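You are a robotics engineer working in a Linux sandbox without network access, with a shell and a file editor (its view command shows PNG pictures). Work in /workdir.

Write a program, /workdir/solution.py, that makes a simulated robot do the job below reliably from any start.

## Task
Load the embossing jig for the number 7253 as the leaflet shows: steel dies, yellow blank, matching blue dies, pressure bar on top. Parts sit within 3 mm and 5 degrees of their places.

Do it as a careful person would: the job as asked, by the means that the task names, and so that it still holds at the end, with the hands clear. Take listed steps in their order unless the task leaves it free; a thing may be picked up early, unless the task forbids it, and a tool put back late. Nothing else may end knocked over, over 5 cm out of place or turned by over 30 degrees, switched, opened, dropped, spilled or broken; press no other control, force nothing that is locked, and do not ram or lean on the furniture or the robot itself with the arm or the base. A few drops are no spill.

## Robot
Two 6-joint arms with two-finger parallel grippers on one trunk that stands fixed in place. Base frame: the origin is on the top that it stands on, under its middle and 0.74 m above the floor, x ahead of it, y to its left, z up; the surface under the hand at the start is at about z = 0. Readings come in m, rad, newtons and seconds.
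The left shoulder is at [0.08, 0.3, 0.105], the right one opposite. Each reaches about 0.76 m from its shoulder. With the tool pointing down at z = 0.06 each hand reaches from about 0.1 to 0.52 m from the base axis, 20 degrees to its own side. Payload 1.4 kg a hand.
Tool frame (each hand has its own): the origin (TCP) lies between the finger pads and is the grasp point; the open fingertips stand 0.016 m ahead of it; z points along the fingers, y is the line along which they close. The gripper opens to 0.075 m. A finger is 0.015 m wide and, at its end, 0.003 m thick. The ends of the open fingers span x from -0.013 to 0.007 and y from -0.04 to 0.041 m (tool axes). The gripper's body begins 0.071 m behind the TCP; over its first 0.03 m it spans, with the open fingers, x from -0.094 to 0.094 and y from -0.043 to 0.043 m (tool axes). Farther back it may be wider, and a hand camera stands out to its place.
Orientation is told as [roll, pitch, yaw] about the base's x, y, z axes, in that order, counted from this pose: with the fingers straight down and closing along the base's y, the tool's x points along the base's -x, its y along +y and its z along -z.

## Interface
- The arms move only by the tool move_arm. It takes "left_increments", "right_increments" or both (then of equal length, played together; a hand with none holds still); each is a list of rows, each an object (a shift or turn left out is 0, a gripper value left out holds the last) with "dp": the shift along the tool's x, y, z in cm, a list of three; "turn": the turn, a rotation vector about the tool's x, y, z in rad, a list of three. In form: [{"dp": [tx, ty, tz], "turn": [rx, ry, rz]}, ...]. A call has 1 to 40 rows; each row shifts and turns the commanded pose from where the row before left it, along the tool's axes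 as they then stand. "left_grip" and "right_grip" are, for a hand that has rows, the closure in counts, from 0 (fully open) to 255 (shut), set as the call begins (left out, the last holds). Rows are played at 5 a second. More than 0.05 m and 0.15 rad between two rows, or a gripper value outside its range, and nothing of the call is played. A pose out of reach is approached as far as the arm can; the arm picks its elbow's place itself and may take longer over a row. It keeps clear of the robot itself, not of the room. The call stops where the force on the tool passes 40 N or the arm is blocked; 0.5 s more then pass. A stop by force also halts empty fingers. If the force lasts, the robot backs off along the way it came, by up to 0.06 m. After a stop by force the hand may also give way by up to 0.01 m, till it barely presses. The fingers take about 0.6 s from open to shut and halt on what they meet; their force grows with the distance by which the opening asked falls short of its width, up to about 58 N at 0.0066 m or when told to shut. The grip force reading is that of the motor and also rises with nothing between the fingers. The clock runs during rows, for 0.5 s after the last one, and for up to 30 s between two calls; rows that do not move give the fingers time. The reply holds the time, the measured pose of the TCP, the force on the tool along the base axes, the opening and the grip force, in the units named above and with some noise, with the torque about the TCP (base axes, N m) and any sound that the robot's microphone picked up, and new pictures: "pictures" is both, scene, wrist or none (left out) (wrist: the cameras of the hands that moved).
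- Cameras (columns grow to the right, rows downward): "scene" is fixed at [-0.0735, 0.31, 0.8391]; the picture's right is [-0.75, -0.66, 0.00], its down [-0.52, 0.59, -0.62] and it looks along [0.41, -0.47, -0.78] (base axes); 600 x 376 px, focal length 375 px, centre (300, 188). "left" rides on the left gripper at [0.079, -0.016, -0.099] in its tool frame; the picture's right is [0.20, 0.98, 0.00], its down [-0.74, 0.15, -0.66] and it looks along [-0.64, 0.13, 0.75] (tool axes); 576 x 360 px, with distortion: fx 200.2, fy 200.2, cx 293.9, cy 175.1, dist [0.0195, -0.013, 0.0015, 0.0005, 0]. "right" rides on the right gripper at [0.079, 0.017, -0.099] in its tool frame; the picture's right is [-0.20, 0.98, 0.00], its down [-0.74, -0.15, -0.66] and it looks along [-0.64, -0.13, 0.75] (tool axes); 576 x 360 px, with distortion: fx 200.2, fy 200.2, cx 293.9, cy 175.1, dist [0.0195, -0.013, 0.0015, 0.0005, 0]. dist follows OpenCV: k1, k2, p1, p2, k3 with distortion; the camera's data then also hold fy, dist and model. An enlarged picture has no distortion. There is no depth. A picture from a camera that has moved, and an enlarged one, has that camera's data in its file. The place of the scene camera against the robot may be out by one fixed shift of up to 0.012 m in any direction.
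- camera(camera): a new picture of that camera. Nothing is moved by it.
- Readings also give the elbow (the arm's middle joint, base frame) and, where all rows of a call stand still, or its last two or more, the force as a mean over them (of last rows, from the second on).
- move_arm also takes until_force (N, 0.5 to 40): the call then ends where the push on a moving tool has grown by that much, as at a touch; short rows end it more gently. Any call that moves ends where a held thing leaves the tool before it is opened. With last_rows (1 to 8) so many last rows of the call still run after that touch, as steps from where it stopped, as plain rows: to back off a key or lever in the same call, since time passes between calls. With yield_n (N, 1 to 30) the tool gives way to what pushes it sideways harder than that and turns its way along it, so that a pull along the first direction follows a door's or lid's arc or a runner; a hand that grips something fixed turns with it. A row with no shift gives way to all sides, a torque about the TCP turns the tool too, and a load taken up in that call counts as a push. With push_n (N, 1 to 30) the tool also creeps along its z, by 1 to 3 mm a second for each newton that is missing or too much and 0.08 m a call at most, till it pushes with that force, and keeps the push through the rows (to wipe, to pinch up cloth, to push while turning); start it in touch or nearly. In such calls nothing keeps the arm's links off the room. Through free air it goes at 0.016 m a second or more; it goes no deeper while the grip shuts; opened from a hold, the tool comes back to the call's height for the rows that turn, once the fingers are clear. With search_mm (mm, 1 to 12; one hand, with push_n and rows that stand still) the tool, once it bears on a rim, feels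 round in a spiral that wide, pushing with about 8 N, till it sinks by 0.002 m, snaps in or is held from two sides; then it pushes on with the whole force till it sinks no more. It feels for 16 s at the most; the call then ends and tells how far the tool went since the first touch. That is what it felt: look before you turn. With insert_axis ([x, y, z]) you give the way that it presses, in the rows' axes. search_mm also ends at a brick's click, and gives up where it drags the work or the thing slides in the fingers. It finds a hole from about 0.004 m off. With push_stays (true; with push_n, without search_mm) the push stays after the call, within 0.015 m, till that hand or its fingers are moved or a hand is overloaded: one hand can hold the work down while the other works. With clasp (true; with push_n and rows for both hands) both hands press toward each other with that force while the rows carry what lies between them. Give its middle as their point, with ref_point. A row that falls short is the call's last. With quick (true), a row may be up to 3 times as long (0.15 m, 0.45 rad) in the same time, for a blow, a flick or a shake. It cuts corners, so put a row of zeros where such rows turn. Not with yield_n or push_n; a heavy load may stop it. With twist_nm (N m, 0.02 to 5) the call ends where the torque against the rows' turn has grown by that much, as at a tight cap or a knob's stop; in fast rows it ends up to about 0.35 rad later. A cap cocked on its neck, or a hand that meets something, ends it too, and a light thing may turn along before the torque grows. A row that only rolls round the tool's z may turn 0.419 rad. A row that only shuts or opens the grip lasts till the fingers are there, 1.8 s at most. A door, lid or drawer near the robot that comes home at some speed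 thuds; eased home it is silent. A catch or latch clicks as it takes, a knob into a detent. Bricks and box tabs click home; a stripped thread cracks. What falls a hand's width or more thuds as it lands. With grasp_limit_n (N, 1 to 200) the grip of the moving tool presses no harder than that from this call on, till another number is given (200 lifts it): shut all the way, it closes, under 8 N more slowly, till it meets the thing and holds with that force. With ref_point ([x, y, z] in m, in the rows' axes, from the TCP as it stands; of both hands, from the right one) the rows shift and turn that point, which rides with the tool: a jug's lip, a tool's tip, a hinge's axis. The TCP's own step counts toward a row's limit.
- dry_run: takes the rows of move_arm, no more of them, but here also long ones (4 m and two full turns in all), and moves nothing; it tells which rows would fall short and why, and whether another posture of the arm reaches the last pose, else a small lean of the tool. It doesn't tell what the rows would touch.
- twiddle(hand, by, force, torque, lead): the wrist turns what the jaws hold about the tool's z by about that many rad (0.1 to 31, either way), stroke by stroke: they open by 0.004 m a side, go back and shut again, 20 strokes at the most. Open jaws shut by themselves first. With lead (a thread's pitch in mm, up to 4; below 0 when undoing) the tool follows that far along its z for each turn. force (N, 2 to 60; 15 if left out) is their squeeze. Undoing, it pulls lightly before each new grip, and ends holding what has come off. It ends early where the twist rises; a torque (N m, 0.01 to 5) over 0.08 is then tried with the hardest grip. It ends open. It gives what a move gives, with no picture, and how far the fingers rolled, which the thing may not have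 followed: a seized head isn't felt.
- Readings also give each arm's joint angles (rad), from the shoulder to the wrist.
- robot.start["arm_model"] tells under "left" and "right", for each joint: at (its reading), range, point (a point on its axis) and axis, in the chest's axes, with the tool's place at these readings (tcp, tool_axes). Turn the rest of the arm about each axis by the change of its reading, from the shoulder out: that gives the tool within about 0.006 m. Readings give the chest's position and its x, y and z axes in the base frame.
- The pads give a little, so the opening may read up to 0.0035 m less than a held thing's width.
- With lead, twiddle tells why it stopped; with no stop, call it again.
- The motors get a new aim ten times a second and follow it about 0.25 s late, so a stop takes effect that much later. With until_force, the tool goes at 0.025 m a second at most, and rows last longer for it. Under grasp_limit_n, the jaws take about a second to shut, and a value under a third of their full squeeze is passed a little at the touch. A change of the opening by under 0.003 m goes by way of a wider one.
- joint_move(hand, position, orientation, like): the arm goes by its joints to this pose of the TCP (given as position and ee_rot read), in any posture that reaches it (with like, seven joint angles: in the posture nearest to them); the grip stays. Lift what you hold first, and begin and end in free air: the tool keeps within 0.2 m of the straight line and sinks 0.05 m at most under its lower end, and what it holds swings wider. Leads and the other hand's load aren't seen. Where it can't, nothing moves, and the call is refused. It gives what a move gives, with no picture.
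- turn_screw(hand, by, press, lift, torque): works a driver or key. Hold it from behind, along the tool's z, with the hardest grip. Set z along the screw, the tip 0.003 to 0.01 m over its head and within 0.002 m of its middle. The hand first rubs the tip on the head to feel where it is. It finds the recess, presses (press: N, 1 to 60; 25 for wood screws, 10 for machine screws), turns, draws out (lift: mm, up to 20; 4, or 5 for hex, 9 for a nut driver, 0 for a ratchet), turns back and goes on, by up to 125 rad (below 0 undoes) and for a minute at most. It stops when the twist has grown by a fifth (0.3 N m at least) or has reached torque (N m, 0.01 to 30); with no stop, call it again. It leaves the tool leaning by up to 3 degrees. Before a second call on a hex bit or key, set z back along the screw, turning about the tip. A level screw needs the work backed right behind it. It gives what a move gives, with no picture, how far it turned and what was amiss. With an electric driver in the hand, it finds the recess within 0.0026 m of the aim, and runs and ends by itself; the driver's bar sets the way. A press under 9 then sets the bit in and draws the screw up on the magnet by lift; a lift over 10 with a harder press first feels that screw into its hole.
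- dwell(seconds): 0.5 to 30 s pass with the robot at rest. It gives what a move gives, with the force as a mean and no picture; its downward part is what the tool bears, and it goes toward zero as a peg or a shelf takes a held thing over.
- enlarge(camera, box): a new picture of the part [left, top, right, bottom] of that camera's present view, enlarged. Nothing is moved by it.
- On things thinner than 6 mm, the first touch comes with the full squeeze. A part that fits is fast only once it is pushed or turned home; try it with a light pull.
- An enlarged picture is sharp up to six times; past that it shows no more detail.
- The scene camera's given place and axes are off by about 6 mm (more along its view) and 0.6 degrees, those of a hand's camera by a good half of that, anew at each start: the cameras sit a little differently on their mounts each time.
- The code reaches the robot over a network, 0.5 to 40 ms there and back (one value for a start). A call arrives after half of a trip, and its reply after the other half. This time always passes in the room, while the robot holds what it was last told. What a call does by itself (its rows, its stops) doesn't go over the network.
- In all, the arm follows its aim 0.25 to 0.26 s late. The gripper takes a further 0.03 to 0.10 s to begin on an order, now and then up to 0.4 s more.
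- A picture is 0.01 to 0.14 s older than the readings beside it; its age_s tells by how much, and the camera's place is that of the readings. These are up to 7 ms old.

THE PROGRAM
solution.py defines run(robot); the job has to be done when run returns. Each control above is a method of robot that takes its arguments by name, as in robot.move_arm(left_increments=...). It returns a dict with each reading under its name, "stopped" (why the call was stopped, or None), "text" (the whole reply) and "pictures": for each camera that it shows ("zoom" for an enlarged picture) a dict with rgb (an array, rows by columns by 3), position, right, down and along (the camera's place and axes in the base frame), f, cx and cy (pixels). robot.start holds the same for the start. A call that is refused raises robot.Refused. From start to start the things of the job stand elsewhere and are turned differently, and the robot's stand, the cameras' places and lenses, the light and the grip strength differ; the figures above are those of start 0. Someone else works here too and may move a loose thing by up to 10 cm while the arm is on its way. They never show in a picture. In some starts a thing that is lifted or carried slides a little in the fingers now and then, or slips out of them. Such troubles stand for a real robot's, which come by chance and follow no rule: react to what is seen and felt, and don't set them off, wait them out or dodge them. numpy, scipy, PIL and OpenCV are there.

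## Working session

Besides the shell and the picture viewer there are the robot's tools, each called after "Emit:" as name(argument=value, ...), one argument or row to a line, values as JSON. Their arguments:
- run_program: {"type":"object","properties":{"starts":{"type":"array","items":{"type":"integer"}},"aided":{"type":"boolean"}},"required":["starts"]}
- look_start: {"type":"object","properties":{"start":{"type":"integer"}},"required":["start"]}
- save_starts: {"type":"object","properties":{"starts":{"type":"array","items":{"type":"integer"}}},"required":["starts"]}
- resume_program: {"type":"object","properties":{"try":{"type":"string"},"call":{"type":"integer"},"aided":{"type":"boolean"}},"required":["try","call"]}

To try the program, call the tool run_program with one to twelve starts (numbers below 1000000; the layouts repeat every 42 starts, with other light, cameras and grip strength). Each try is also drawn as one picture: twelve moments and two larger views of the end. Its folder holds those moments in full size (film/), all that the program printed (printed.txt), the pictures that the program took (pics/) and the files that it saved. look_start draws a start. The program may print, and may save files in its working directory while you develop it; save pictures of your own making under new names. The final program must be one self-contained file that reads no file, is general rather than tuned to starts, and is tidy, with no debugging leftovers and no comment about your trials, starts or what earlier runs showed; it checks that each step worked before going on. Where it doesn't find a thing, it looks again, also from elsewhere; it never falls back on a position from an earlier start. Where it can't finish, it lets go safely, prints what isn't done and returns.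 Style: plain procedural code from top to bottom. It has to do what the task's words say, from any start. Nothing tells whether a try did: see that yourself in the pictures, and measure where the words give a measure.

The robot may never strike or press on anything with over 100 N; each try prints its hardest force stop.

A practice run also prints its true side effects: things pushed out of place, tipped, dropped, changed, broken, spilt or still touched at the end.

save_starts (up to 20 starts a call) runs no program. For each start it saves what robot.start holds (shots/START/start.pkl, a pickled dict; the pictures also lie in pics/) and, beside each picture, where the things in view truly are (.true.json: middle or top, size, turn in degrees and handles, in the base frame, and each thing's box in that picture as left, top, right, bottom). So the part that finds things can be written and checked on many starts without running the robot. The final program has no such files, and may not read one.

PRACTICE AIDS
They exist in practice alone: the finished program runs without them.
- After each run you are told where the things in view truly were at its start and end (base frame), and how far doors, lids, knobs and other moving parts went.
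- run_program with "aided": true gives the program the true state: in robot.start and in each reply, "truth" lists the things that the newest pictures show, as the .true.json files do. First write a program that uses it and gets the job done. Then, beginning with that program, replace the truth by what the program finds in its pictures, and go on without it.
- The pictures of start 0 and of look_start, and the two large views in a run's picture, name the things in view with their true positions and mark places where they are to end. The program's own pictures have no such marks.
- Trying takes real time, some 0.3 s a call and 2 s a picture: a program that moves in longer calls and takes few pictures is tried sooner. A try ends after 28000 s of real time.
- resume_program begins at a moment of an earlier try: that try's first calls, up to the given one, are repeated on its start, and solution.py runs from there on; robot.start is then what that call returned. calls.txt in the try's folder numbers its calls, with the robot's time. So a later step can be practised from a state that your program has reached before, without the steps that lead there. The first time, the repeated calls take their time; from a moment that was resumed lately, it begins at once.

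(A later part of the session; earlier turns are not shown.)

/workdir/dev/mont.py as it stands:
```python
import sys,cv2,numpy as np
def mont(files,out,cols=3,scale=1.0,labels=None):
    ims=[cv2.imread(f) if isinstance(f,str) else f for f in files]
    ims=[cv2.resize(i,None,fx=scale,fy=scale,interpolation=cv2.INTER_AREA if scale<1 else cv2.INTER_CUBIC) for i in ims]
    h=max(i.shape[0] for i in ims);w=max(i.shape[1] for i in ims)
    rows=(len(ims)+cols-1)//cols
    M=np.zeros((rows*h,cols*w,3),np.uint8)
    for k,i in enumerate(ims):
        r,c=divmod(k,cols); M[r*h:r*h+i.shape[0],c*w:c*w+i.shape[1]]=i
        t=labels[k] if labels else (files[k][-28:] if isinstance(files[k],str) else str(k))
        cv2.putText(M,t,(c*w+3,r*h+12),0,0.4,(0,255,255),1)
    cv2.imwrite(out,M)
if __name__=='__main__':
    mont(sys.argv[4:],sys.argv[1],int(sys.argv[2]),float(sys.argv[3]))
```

View /workdir/tmp/m.png

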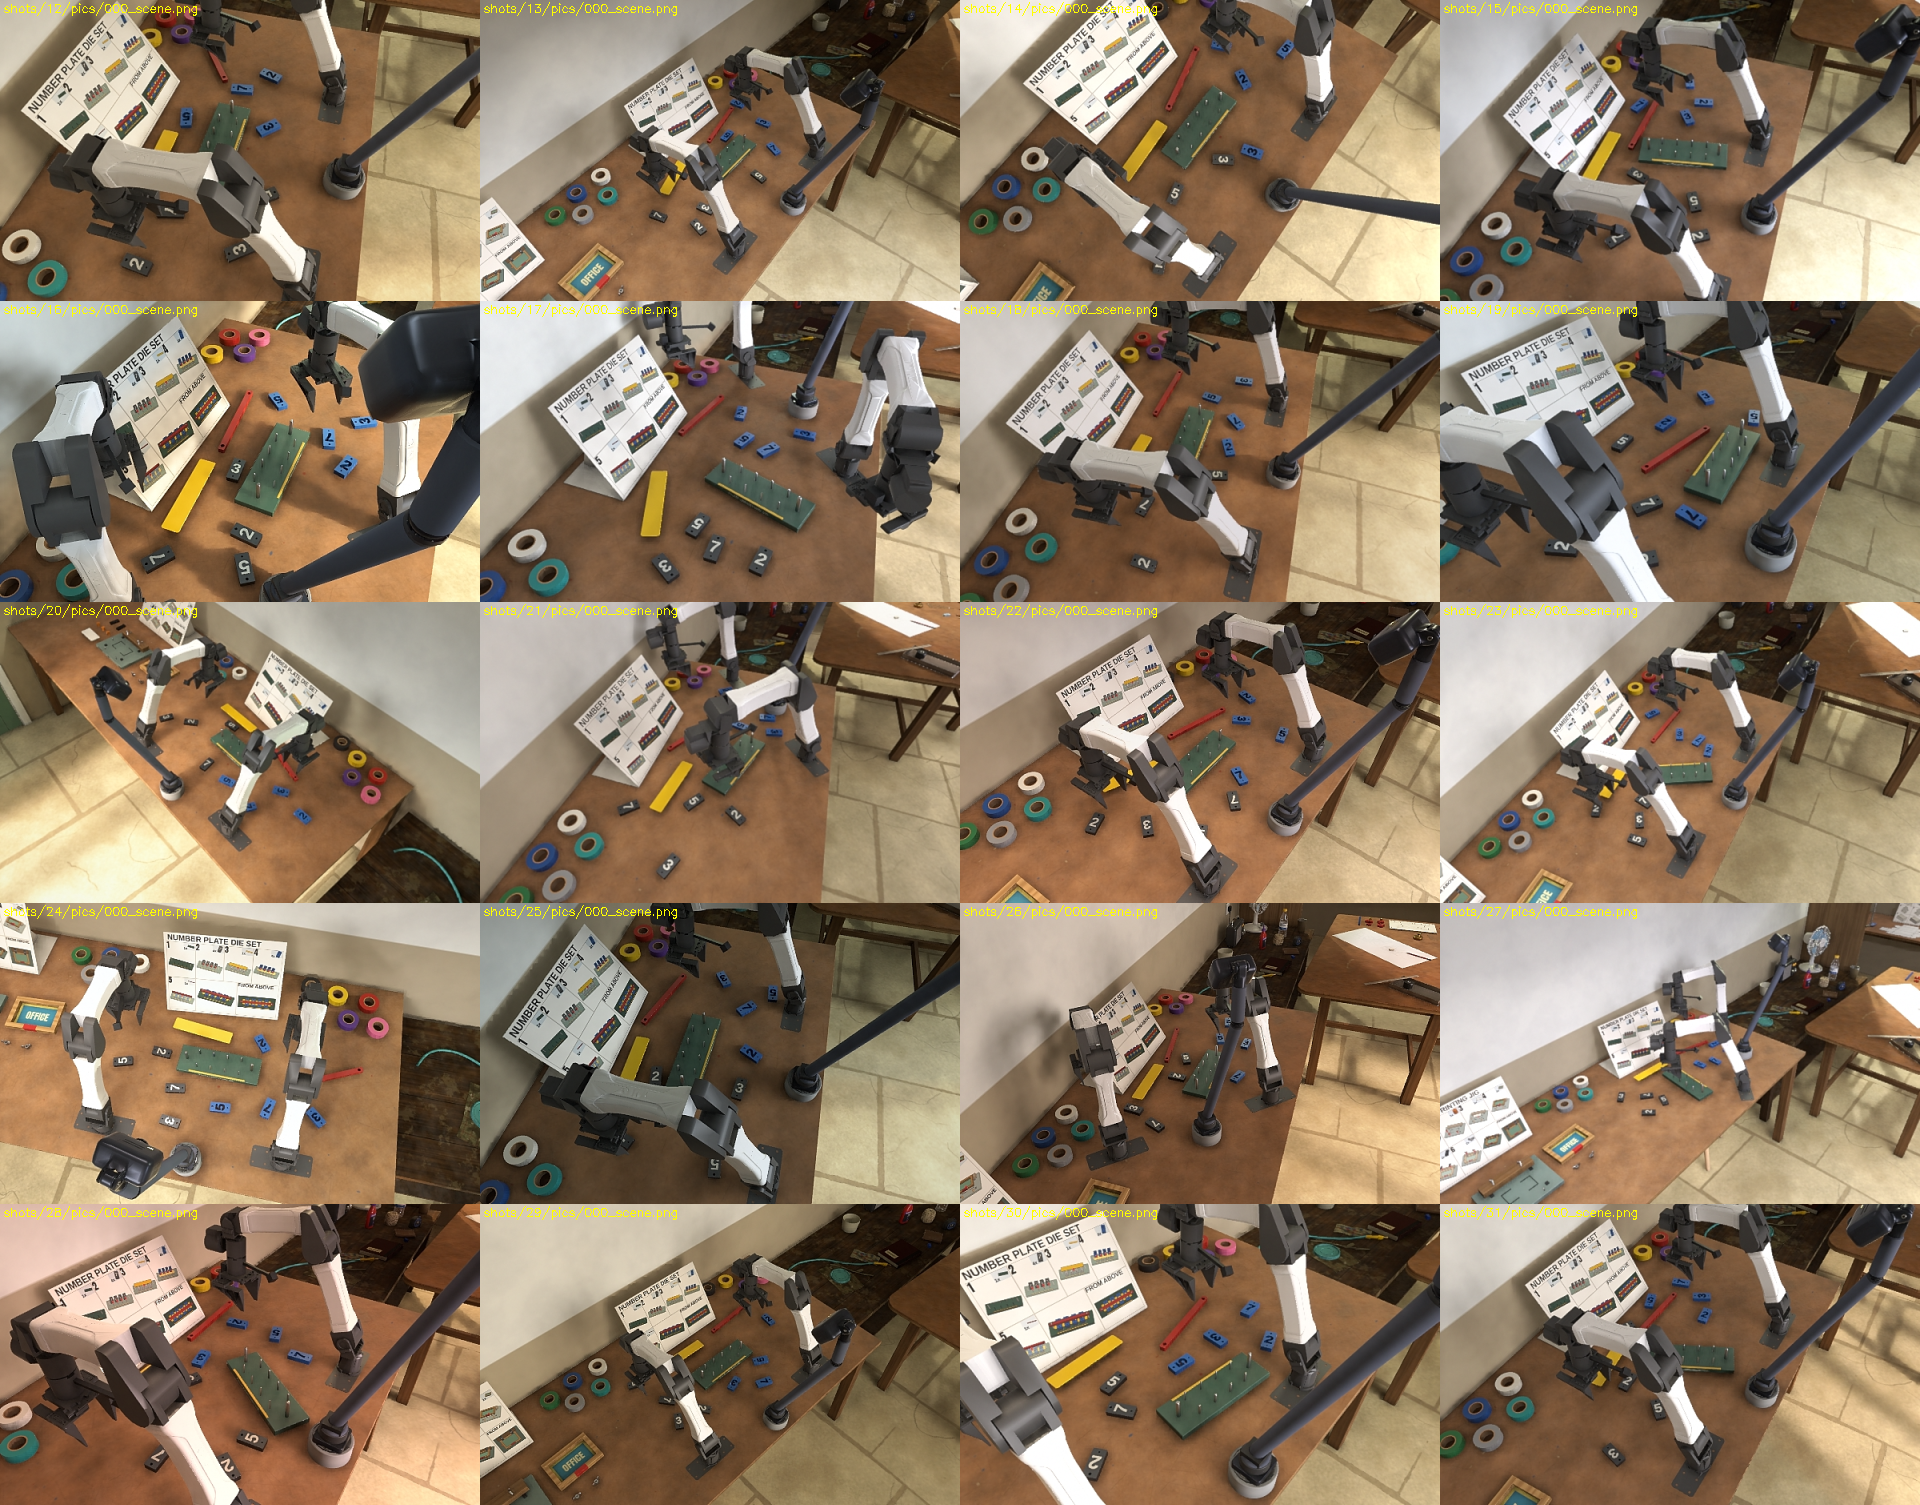

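Emit:
run_program(
  starts=[0],
)

```text
start 0: the program ran to its end; ended at 0 s after 16 calls; force stops 0; side effects: none; picture: runs/004_start0/film.png
truly, at the start (base frame, m): embossing jig middle [0.249, -0.104, 0.036], turned -140.0 degrees; plate blank middle [0.518, 0.061, 0.019], turned -85.0 degrees; pressure bar middle [0.486, -0.231, 0.007], turned 119.0 degrees; steel die middle [0.383, 0.083, 0.008], turned -63.0 degrees; steel die middle [0.26, 0.234, 0.008], turned -21.0 degrees; steel die middle [0.173, 0.172, 0.008], turned 118.0 degrees; steel die middle [0.291, 0.092, 0.008], turned -133.0 degrees; nylon die middle [0.187, -0.326, 0.007], turned 47.0 degrees; nylon die middle [0.515, -0.419, 0.007], turned 105.0 degrees; nylon die middle [0.298, -0.462, 0.007], turned 147.0 degrees; nylon die middle [0.194, -0.415, 0.007], turned 76.0 degrees; reflective tape roll middle [0.61, 0.33, 0.013], turned -180.0 degrees; wooden batten middle [0.518, 0.061, 0.009], turned -85.0 degrees; reflective tape roll middle [0.62, 0.45, 0.013], turned -180.0 degrees; printing screen middle [0.405, 0.59, 0.01], turned -87.0 degrees; reflective tape roll middle [0.71, 0.28, 0.013], turned 180.0 degrees
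truly, at the end (base frame, m): embossing jig middle [0.249, -0.104, 0.036], turned -140.0 degrees; plate blank middle [0.518, 0.061, 0.019], turned -85.0 degrees; pressure bar middle [0.486, -0.231, 0.007], turned 119.0 degrees; steel die middle [0.383, 0.083, 0.008], turned -63.0 degrees; steel die middle [0.26, 0.234, 0.008], turned -21.0 degrees; steel die middle [0.173, 0.172, 0.008], turned 118.0 degrees; steel die middle [0.291, 0.092, 0.008], turned -133.0 degrees; nylon die middle [0.187, -0.326, 0.007], turned 47.0 degrees; nylon die middle [0.515, -0.419, 0.007], turned 105.0 degrees; nylon die middle [0.298, -0.462, 0.007], turned 147.0 degrees; nylon die middle [0.194, -0.415, 0.007], turned 76.0 degrees; reflective tape roll middle [0.61, 0.33, 0.013], turned -180.0 degrees; wooden batten middle [0.518, 0.061, 0.009], turned -85.0 degrees; reflective tape roll middle [0.62, 0.45, 0.013], turned -180.0 degrees; printing screen middle [0.405, 0.59, 0.01], turned -87.0 degrees; reflective tape roll middle [0.71, 0.28, 0.013], turned 180.0 degrees
wn': array([-0.5164,  0.5909, -0.6198]), 'along': array([ 0.4078, -0.4667, -0.7848]), 'f': 2818.4, 'cx': 394.0, 'cy': -90.2, 'age_s': 0.064} None
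[315, 200, 380, 250] (376, 600, 3) {'position': array([-0.0735,  0.31  ,  0.8391]), 'right': array([-0.753, -0.658,  0.   ]), 'down': array([-0.5164,  0.5909, -0.6198]), 'along': array([ 0.4078, -0.4667, -0.7848]), 'f': 2818.4, 'cx': -57.2, 'cy': -90.2, 'age_s': 0.084} None
[205, 225, 275, 290] (376, 600, 3) {'position': array([-0.0735,  0.31  ,  0.8391]), 'right': array([-0.753, -0.658,  0.   ]), 'down': array([-0.5164,  0.5909, -0.6198]), 'along': array([ 0.4078, -0.4667, -0.7848]), 'f': 2168.0, 'cx': 647.1, 'cy': -214.0, 'age_s': 0.104} None
[360, 130, 425, 210] (376, 600, 3) {'position': array([-0.0735,  0.31  ,  0.8391]), 'right': array([-0.753, -0.658,  0.   ]), 'down': array([-0.5164,  0.5909, -0.6198]), 'along': array([ 0.4078, -0.4667, -0.7848]), 'f': 1761.5, 'cx': -134.8, 'cy': 272.6, 'age_s': 0.057} None
[255, 115, 315, 200] (376, 600, 3) {'position': array([-0.0735,  0.31  ,  0.8391]), 'right': array([-0.753, -0.658,  0.   ]), 'down': array([-0.5164,  0.5909, -0.6198]), 'along': array([ 0.4078, -0.4667, -0.7848]), 'f': 1657.9, 'cx': 366.4, 'cy': 322.9, 'age_s': 0.067} None
[155, 170, 245, 245] (376, 600, 3) {'position': array([-0.0735,  0.31  ,  0.8391]), 'right': array([-0.753, -0.658,  0.   ]), 'down': array([-0.5164,  0.5909, -0.6198]), 'along': array([ 0.4078, -0.4667, -0.7848]), 'f': 1878.9, 'cx': 801.3, 'cy': 90.2, 'age_s': 0.087} None
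5.01 times; it has an f, cx and cy of its own
dict_keys(['stopped', 'text', '5.01 times; it has an f, cx and cy of its own', 'pictures'])
[155, 170, 245, 245] (358, 576, 3) {'position': array([ 0.1054, -0.5134,  0.223 ]), 'right': array([ 0.2012,  0.9795, -0.0041]), 'down': array([ 0.7427, -0.1498,  0.6526]), 'along': array([ 0.6387, -0.1344, -0.7577]), 'f': 538.8, 'cx': -173.6, 'cy': 465.9, 'age_s': 0.039}
[155, 170, 245, 245] (358, 576, 3) {'position': array([ 0.1054, -0.5134,  0.223 ]), 'right': array([ 0.2012,  0.9795, -0.0041]), 'down': array([ 0.7427, -0.1498,  0.6526]), 'along': array([ 0.6387, -0.1344, -0.7577]), 'f': 176.6, 'cx': 300.6, 'cy': 175.1, 'age_s': 0.026}
[155, 170, 245, 245] (358, 576, 3) {'position': array([ 0.1054, -0.5134,  0.223 ]), 'right': array([ 0.2012,  0.9795, -0.0041]), 'down': array([ 0.7427, -0.1498,  0.6526]), 'along': array([ 0.6387, -0.1344, -0.7577]), 'f': 1197.7, 'cx': -390.8, 'cy': 746.2, 'age_s': 0.046}
['Refused', 'start']
```

```bash
cd /workdir; ls runs/004_start0 runs/004_start0/pics runs/004_start0/film; cat runs/004_start0/calls.txt; python3 dev/mont.py tmp/m.png 3 1 $(ls runs/004_start0/pics/*zoom*.png | head -6); python3 dev/mont.py tmp/m2.png 3 1 $(ls runs/004_start0/pics/*zoom*.png | tail -n +7)
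```

```text
runs/004_start0:
calls.txt
film
film.png
pics
printed.txt
solution.py

runs/004_start0/film:
00_0s.png
01_0s.png
02_0s.png
03_0s.png
04_0s.png
05_0s.png
06_0s.png
07_0s.png
08_0s.png
09_0s.png
10_0s.png
11_0s.png

runs/004_start0/pics:
000_left.json
000_left.png
000_right.json
000_right.png
000_scene.json
000_scene.png
001_zoom.json
001_zoom.png
002_zoom.json
002_zoom.png
003_zoom.json
003_zoom.png
004_zoom.json
004_zoom.png
005_zoom.json
005_zoom.png
006_zoom.json
006_zoom.png
007_zoom.json
007_zoom.png
008_zoom.json
008_zoom.png
009_zoom.json
009_zoom.png
010_zoom.json
010_zoom.png
011_zoom.json
011_zoom.png
012_zoom.json
012_zoom.png
013_zoom.json
013_zoom.png
014_zoom.json
014_zoom.png
015_zoom.json
015_zoom.png
016_zoom.json
016_zoom.png
1 0.0 s enlarge
2 0.0 s enlarge
3 0.0 s enlarge
4 0.1 s enlarge
5 0.1 s enlarge
6 0.1 s enlarge
7 0.1 s enlarge
8 0.1 s enlarge
9 0.1 s enlarge
10 0.2 s enlarge
11 0.2 s enlarge
12 0.2 s enlarge
13 0.2 s enlarge
14 0.2 s enlarge
15 0.2 s enlarge
16 0.3 s enlarge
```

View /workdir/tmp/m.png

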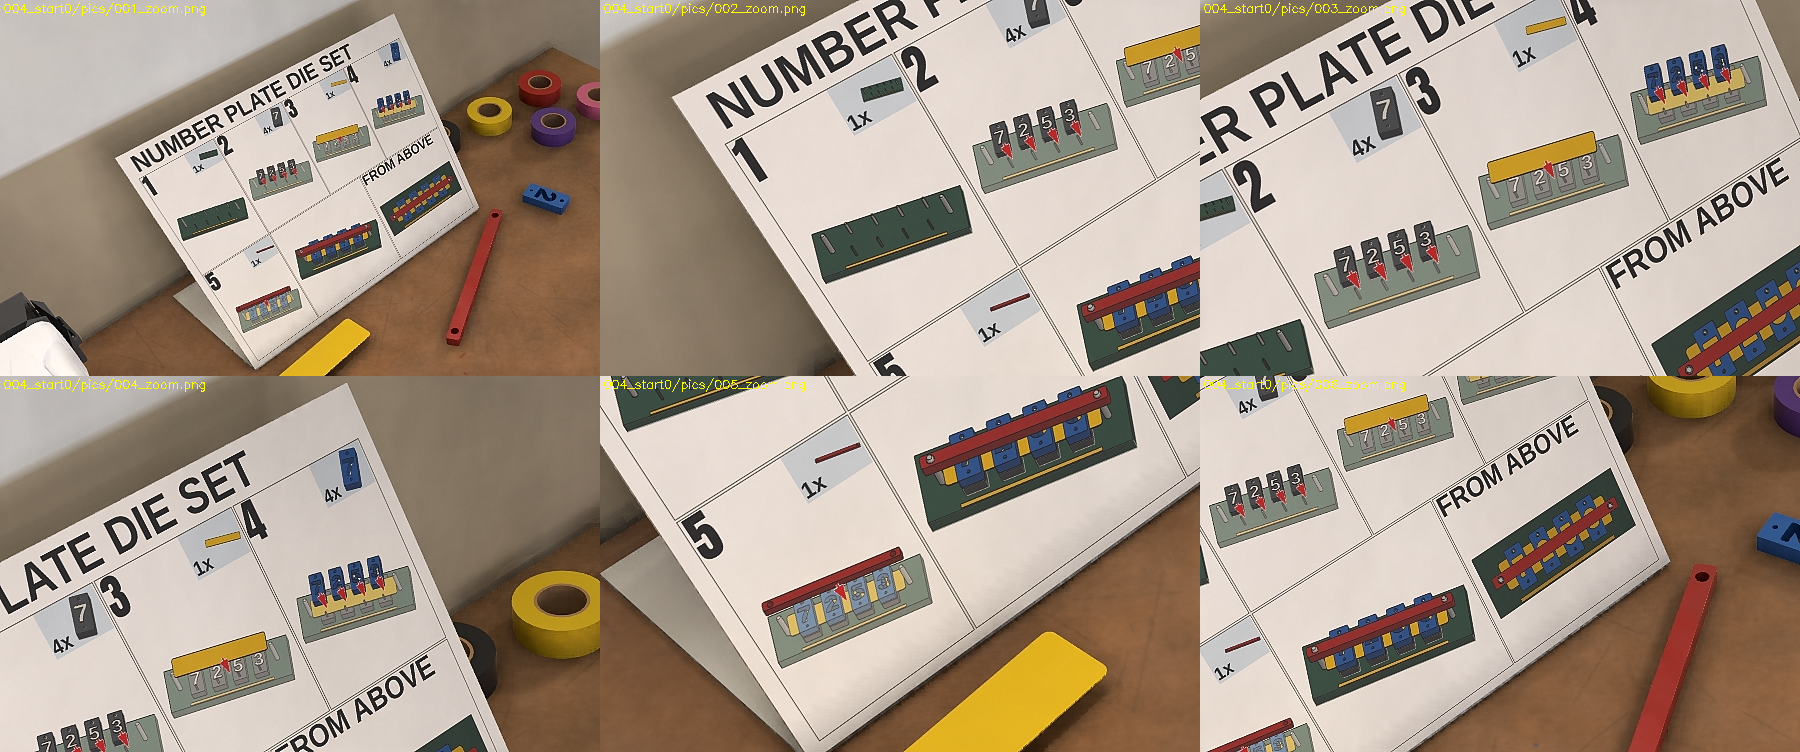

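View /workdir/tmp/m2.png

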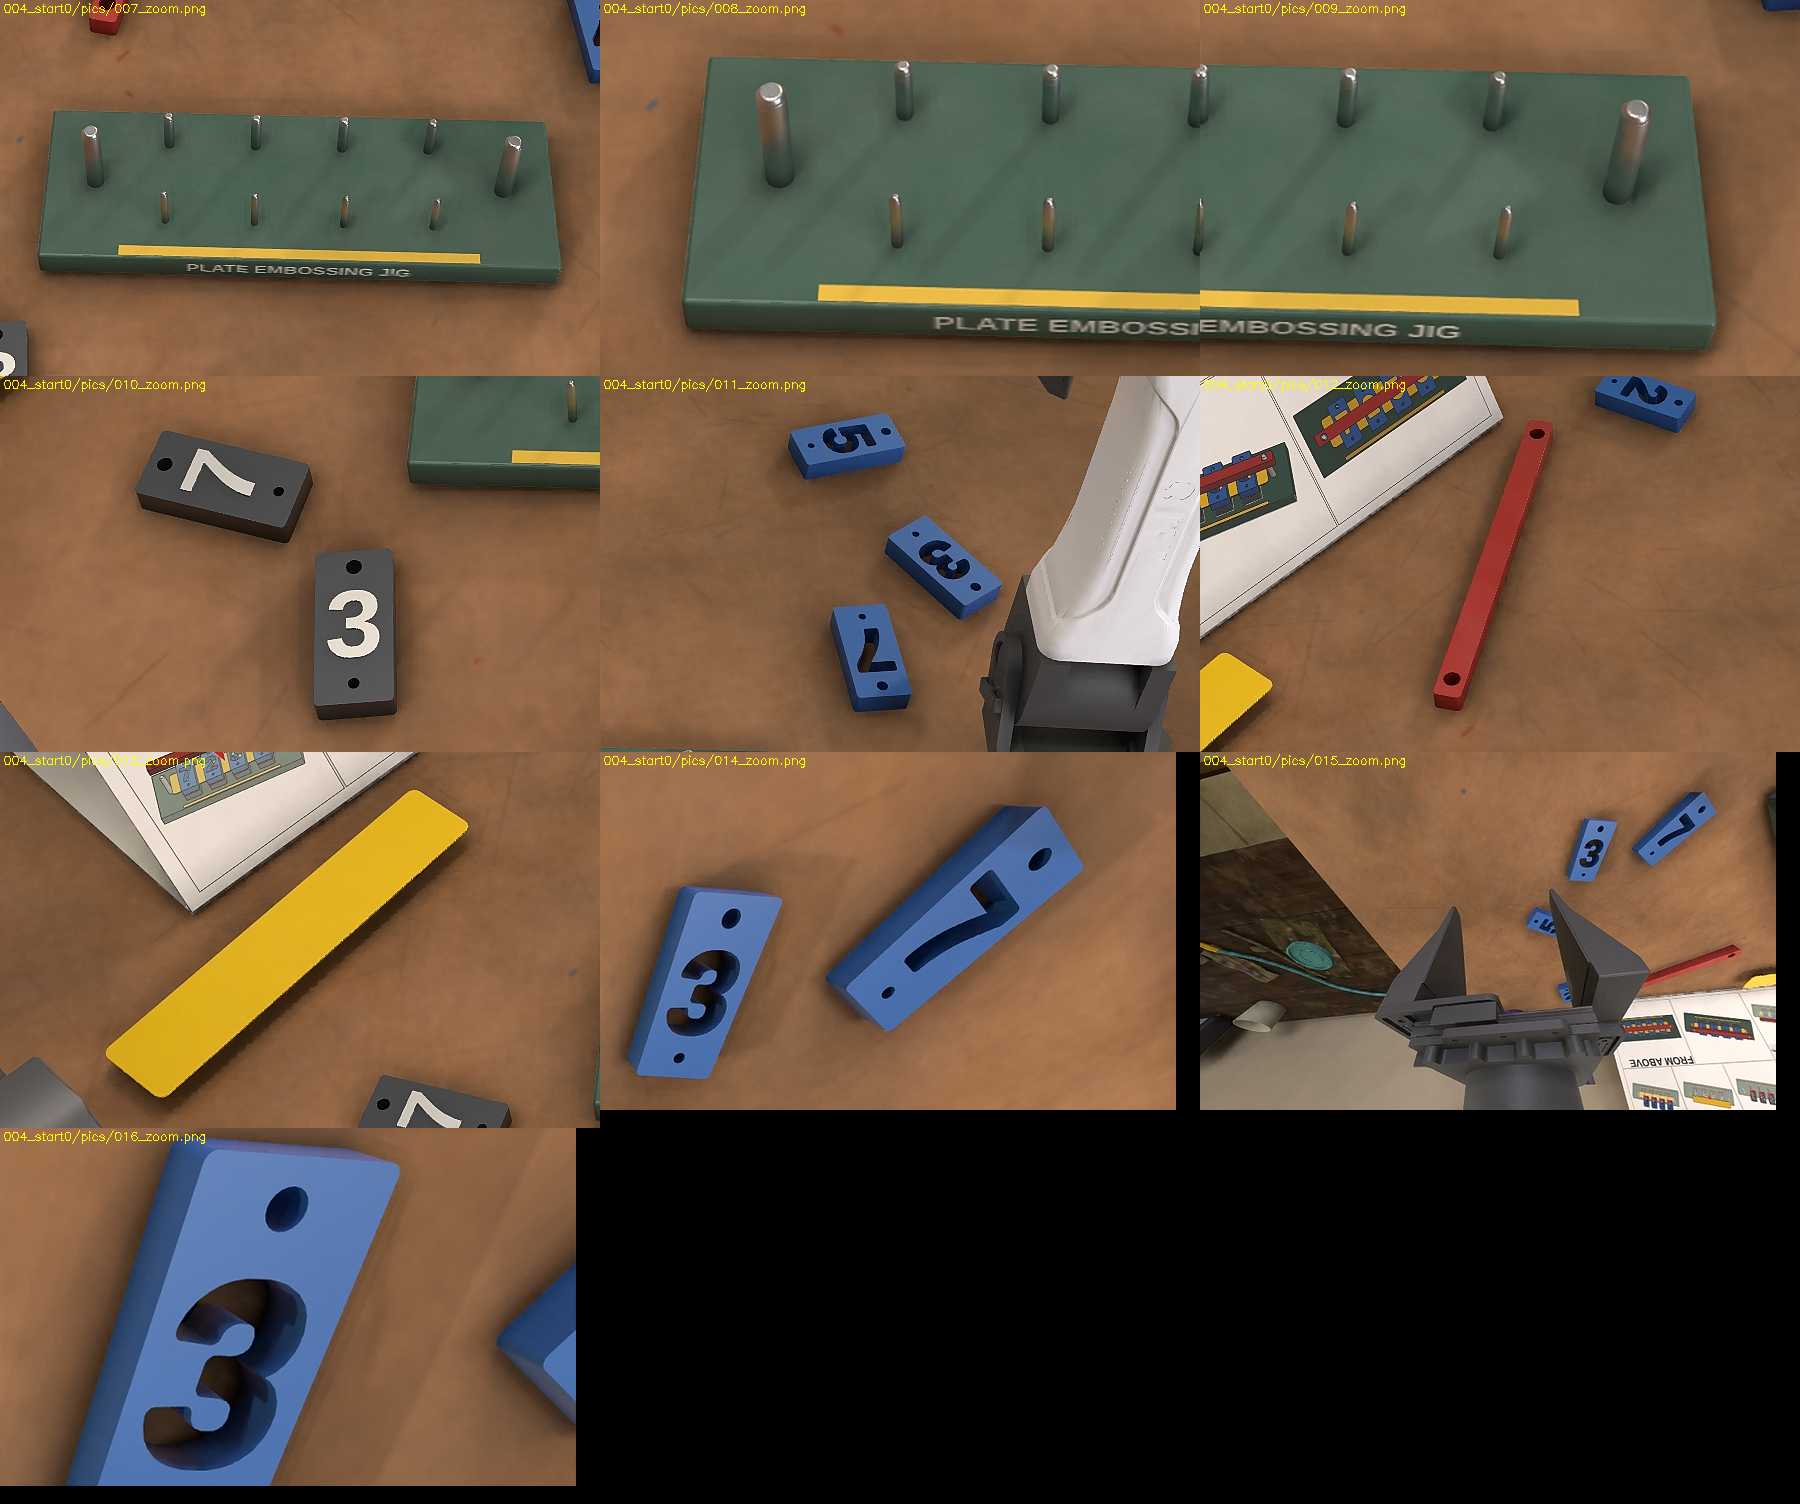

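View /workdir/runs/004_start0/film.png

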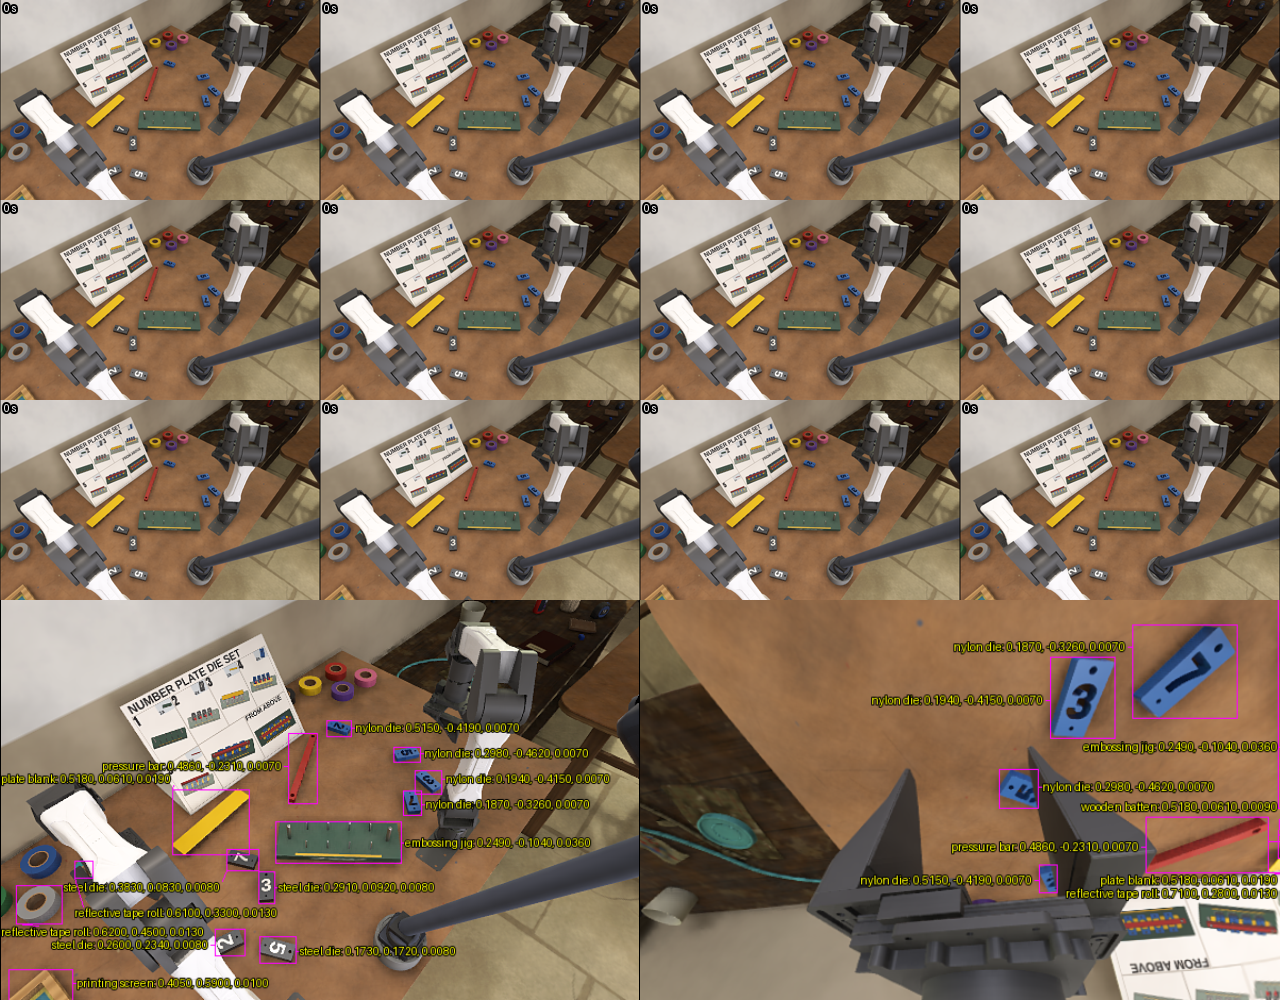

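```bash
cd /workdir; python3 - <<'E'
import pickle,numpy as np
from scipy.spatial.transform import Rotation as Rot
np.set_printoptions(precision=4,suppress=True,linewidth=160)
for s in [0,1,10,17,26]:
  d=pickle.load(open(f'shots/{s}/start.pkl','rb'))
  for h in ['left','right']:
    m=d['arm_model'][h]
    P=np.array(m['point']);A=np.array(m['axis']);q=np.array(m['at']);tcp=np.array(m['tcp']);R=np.array(m['tool_axes']).T
    q0=np.array([0,0,0,np.pi/2,np.pi/2,np.pi/2,0])
    for j in range(6,-1,-1):
        if j==2: continue
        Q=Rot.from_rotvec(A[j]/np.linalg.norm(A[j])*(q0[j]-q[j])).as_matrix()
        P[j+1:]=(P[j+1:]-P[j])@Q.T+P[j];A[j+1:]=A[j+1:]@Q.T;tcp=Q@(tcp-P[j])+P[j];R=Q@R
    if s==0: print(h);print(np.c_[P,A]);print(R, np.array(m['range']).T)
    print(s,h,tcp,P[4],P[6])
    p=d['pictures'][h]
    Rt=Rot.from_euler('xyz',d[h+'_ee_rot']).as_matrix()@np.diag([-1,1,-1.])
    print('    cam',Rt.T@(p['position']-np.array(d[h+'_position'])),Rt.T@p['right'],Rt.T@p['along'],p['f'],p['fy'],p['cx'],p['cy'],p['dist'])
E
ls shots/4/pics; python3 - <<'E'
import json
for s in range(32):
    for c in ['scene','left','right']:
        for t in json.load(open(f'/workdir/shots/{s}/pics/000_{c}.true.json'))['things']:
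            if 'leaflet' in t['name']: print(s,c,t)
E
```

```text
left
[[ 0.06    0.3    -0.0409  0.      0.     -1.    ]
 [ 0.08    0.3     0.      0.      1.      0.    ]
 [ 0.08    0.3     0.      0.      0.      0.    ]
 [ 0.08    0.3     0.264   0.      1.     -0.    ]
 [ 0.325   0.3     0.324   0.      1.      0.    ]
 [ 0.3645  0.3     0.25    1.     -0.     -0.0001]
 [ 0.325   0.3     0.2147  0.0001  0.0001  1.0001]]
[[-1.     -0.0001 -0.0001]
 [-0.      1.     -0.0001]
 [ 0.0001  0.     -1.0001]] [[-2.5831 -1.5359  0.      0.0349 -1.5359  0.0349 -2.0595]
 [ 3.0194  2.0595  0.      3.0543  1.5359  3.1067  2.0595]]
0 left [0.281  0.3    0.0837] [0.325 0.3   0.324] [0.325  0.3    0.2147]
    cam [ 0.0774 -0.0157 -0.0994] [0.2041 0.9789 0.0011] [-0.6429  0.1332  0.7544] 200.2 200.2 293.9 175.1 [ 0.0195 -0.013   0.0015  0.0005  0.    ]
right
[[ 0.06   -0.3    -0.0409  0.      0.      1.    ]
 [ 0.08   -0.3     0.     -0.      1.      0.    ]
 [ 0.08   -0.3     0.      0.      0.      0.    ]
 [ 0.08   -0.3     0.264  -0.      1.      0.    ]
 [ 0.325  -0.2999  0.3241 -0.      1.      0.    ]
 [ 0.3645 -0.3     0.2501 -1.     -0.     -0.0001]
 [ 0.325  -0.2999  0.2148  0.0002 -0.     -1.    ]]
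[[-1.     -0.0001  0.0002]
 [-0.0001  1.     -0.    ]
 [-0.0002 -0.     -1.    ]] [[-2.5831 -1.5359  0.      0.0349 -1.5359  0.0349 -2.0595]
 [ 3.0194  2.0595  0.      3.0543  1.5359  3.1067  2.0595]]
0 right [ 0.281  -0.3     0.0837] [ 0.325  -0.2999  0.3241] [ 0.325  -0.2999  0.2148]
    cam [ 0.0794  0.0164 -0.0991] [-0.2019  0.9794  0.001 ] [-0.6425 -0.1333  0.7547] 200.2 200.2 293.9 175.1 [ 0.0195 -0.013   0.0015  0.0005  0.    ]
1 left [0.281  0.3    0.0838] [0.325  0.3    0.3241] [0.325  0.3    0.2148]
    cam [ 0.0784 -0.0175 -0.0991] [0.2021 0.9794 0.001 ] [-0.6431  0.132   0.7543] 200.2 200.2 293.9 175.1 [ 0.0195 -0.013   0.0015  0.0005  0.    ]
1 right [ 0.281  -0.3     0.0838] [ 0.325 -0.3    0.324] [ 0.3249 -0.3     0.2147]
    cam [ 0.0792  0.0168 -0.0988] [-0.2039  0.979   0.0002] [-0.642  -0.1339  0.755 ] 200.2 200.2 293.9 175.1 [ 0.0195 -0.013   0.0015  0.0005  0.    ]
10 left [0.281  0.3    0.0837] [0.3249 0.3    0.324 ] [0.325  0.3    0.2147]
    cam [ 0.078  -0.0178 -0.0992] [ 0.2006  0.9796 -0.    ] [-0.6432  0.1317  0.7544] 200.2 200.2 293.9 175.1 [ 0.0195 -0.013   0.0015  0.0005  0.    ]
10 right [ 0.281  -0.3     0.0837] [ 0.325 -0.3    0.324] [ 0.325  -0.3     0.2147]
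    cam [ 0.0794  0.0167 -0.0989] [-0.2043  0.9789  0.0011] [-0.6433 -0.1352  0.7537] 200.2 200.2 293.9 175.1 [ 0.0195 -0.013   0.0015  0.0005  0.    ]
17 left [0.281  0.3    0.0838] [0.325  0.3    0.3241] [0.325  0.2999 0.2148]
    cam [ 0.0805 -0.0168 -0.0992] [0.2043 0.9789 0.0022] [-0.6441  0.1329  0.7533] 200.2 200.2 293.9 175.1 [ 0.0195 -0.013   0.0015  0.0005  0.    ]
17 right [ 0.281  -0.3     0.0838] [ 0.325  -0.3     0.3241] [ 0.325  -0.3     0.2148]
    cam [ 0.0787  0.0166 -0.0989] [-0.2014  0.9794  0.0011] [-0.6437 -0.1332  0.7536] 200.2 200.2 293.9 175.1 [ 0.0195 -0.013   0.0015  0.0005  0.    ]
26 left [0.281  0.3    0.0837] [0.325 0.3   0.324] [0.3251 0.3    0.2147]
    cam [ 0.0773 -0.0169 -0.0993] [ 0.2039  0.979  -0.0002] [-0.6407  0.1336  0.7561] 200.2 200.2 293.9 175.1 [ 0.0195 -0.013   0.0015  0.0005  0.    ]
26 right [ 0.281  -0.3001  0.0838] [ 0.325  -0.3     0.3241] [ 0.325  -0.3     0.2148]
    cam [ 0.0794  0.0166 -0.0991] [-0.2019  0.9794  0.0002] [-0.6416 -0.1325  0.7557] 200.2 200.2 293.9 175.1 [ 0.0195 -0.013   0.0015  0.0005  0.    ]
000_left.json
000_left.png
000_left.true.json
000_right.json
000_right.png
000_right.true.json
000_scene.json
000_scene.png
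000_scene.true.json
4 scene {'name': 'embossing leaflet', 'centre': [0.679, -0.33, 0.133], 'size': [0.42, 0.193, 0.265], 'yaw': -90.0, 'tilt': 0, 'foot_top_z': [0.0, 0.265], 'box': [155, 75, 282, 204]}
4 left {'name': 'embossing leaflet', 'centre': [0.679, -0.33, 0.133], 'size': [0.42, 0.193, 0.265], 'yaw': -90.0, 'tilt': 0, 'foot_top_z': [0.0, 0.265], 'box': [-43, 194, 93, 377]}
4 right {'name': 'embossing leaflet', 'centre': [0.679, -0.33, 0.133], 'size': [0.42, 0.193, 0.265], 'yaw': -90.0, 'tilt': 0, 'foot_top_z': [0.0, 0.265], 'box': [148, 216, 505, 405]}
6 scene {'name': 'embossing leaflet', 'centre': [0.674, -0.108, 0.133], 'size': [0.42, 0.193, 0.265], 'yaw': -92.0, 'tilt': 0, 'foot_top_z': [0.0, 0.265], 'box': [91, 38, 249, 202]}
6 left {'name': 'embossing leaflet', 'centre': [0.674, -0.108, 0.133], 'size': [0.42, 0.193, 0.265], 'yaw': -92.0, 'tilt': 0, 'foot_top_z': [0.0, 0.265], 'box': [-43, 161, 151, 405]}
6 right {'name': 'embossing leaflet', 'centre': [0.674, -0.108, 0.133], 'size': [0.42, 0.193, 0.265], 'yaw': -92.0, 'tilt': 0, 'foot_top_z': [0.0, 0.265], 'box': [301, 163, 633, 407]}
7 scene {'name': 'embossing leaflet', 'centre': [0.679, -0.13, 0.133], 'size': [0.42, 0.193, 0.265], 'yaw': -90.0, 'tilt': 0, 'foot_top_z': [0.0, 0.265], 'box': [50, 0, 246, 183]}
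7 left {'name': 'embossing leaflet', 'centre': [0.679, -0.13, 0.133], 'size': [0.42, 0.193, 0.265], 'yaw': -90.0, 'tilt': 0, 'foot_top_z': [0.0, 0.265], 'box': [-43, 145, 147, 404]}
7 right {'name': 'embossing leaflet', 'centre': [0.679, -0.13, 0.133], 'size': [0.42, 0.193, 0.265], 'yaw': -90.0, 'tilt': 0, 'foot_top_z': [0.0, 0.265], 'box': [287, 165, 633, 407]}
8 scene {'name': 'embossing leaflet', 'centre': [0.64, -0.077, 0.133], 'size': [0.42, 0.193, 0.265], 'yaw': -89.0, 'tilt': 0, 'foot_top_z': [0.0, 0.265], 'box': [121, 57, 281, 198]}
8 left {'name': 'embossing leaflet', 'centre': [0.64, -0.077, 0.133], 'size': [0.42, 0.193, 0.265], 'yaw': -89.0, 'tilt': 0, 'foot_top_z': [0.0, 0.265], 'box': [-43, 142, 168, 405]}
8 right {'name': 'embossing leaflet', 'centre': [0.64, -0.077, 0.133], 'size': [0.42, 0.193, 0.265], 'yaw': -89.0, 'tilt': 0, 'foot_top_z': [0.0, 0.265], 'box': [318, 128, 632, 407]}
15 scene {'name': 'embossing leaflet', 'centre': [0.679, -0.13, 0.133], 'size': [0.42, 0.193, 0.265], 'yaw': -90.0, 'tilt': 0, 'foot_top_z': [0.0, 0.265], 'box': [79, 41, 231, 222]}
15 left {'name': 'embossing leaflet', 'centre': [0.679, -0.13, 0.133], 'size': [0.42, 0.193, 0.265], 'yaw': -90.0, 'tilt': 0, 'foot_top_z': [0.0, 0.265], 'box': [-43, 150, 153, 405]}
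15 right {'name': 'embossing leaflet', 'centre': [0.679, -0.13, 0.133], 'size': [0.42, 0.193, 0.265], 'yaw': -90.0, 'tilt': 0, 'foot_top_z': [0.0, 0.265], 'box': [292, 167, 633, 407]}
16 scene {'name': 'embossing leaflet', 'centre': [0.531, 0.114, 0.133], 'size': [0.42, 0.193, 0.265], 'yaw': -46.0, 'tilt': 0, 'foot_top_z': [0.0, 0.265], 'box': [130, 18, 287, 264]}
16 left {'name': 'embossing leaflet', 'centre': [0.531, 0.114, 0.133], 'size': [0.42, 0.193, 0.265], 'yaw': -46.0, 'tilt': 0, 'foot_top_z': [0.0, 0.265], 'box': [27, 106, 325, 407]}
16 right {'name': 'embossing leaflet', 'centre': [0.531, 0.114, 0.133], 'size': [0.42, 0.193, 0.265], 'yaw': -46.0, 'tilt': 0, 'foot_top_z': [0.0, 0.265], 'box': [436, 82, 627, 405]}
19 scene {'name': 'embossing leaflet', 'centre': [0.673, -0.136, 0.133], 'size': [0.42, 0.193, 0.265], 'yaw': -93.0, 'tilt': 0, 'foot_top_z': [0.0, 0.265], 'box': [26, 18, 243, 170]}
19 left {'name': 'embossing leaflet', 'centre': [0.673, -0.136, 0.133], 'size': [0.42, 0.193, 0.265], 'yaw': -93.0, 'tilt': 0, 'foot_top_z': [0.0, 0.265], 'box': [-42, 124, 133, 404]}
19 right {'name': 'embossing leaflet', 'centre': [0.673, -0.136, 0.133], 'size': [0.42, 0.193, 0.265], 'yaw': -93.0, 'tilt': 0, 'foot_top_z': [0.0, 0.265], 'box': [289, 178, 633, 407]}
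28 scene {'name': 'embossing leaflet', 'centre': [0.674, -0.088, 0.133], 'size': [0.42, 0.193, 0.265], 'yaw': -90.0, 'tilt': 0, 'foot_top_z': [0.0, 0.265], 'box': [60, 39, 256, 225]}
28 left {'name': 'embossing leaflet', 'centre': [0.674, -0.088, 0.133], 'size': [0.42, 0.193, 0.265], 'yaw': -90.0, 'tilt': 0, 'foot_top_z': [0.0, 0.265], 'box': [-43, 150, 162, 405]}
28 right {'name': 'embossing leaflet', 'centre': [0.674, -0.088, 0.133], 'size': [0.42, 0.193, 0.265], 'yaw': -90.0, 'tilt': 0, 'foot_top_z': [0.0, 0.265], 'box': [315, 163, 633, 407]}
```

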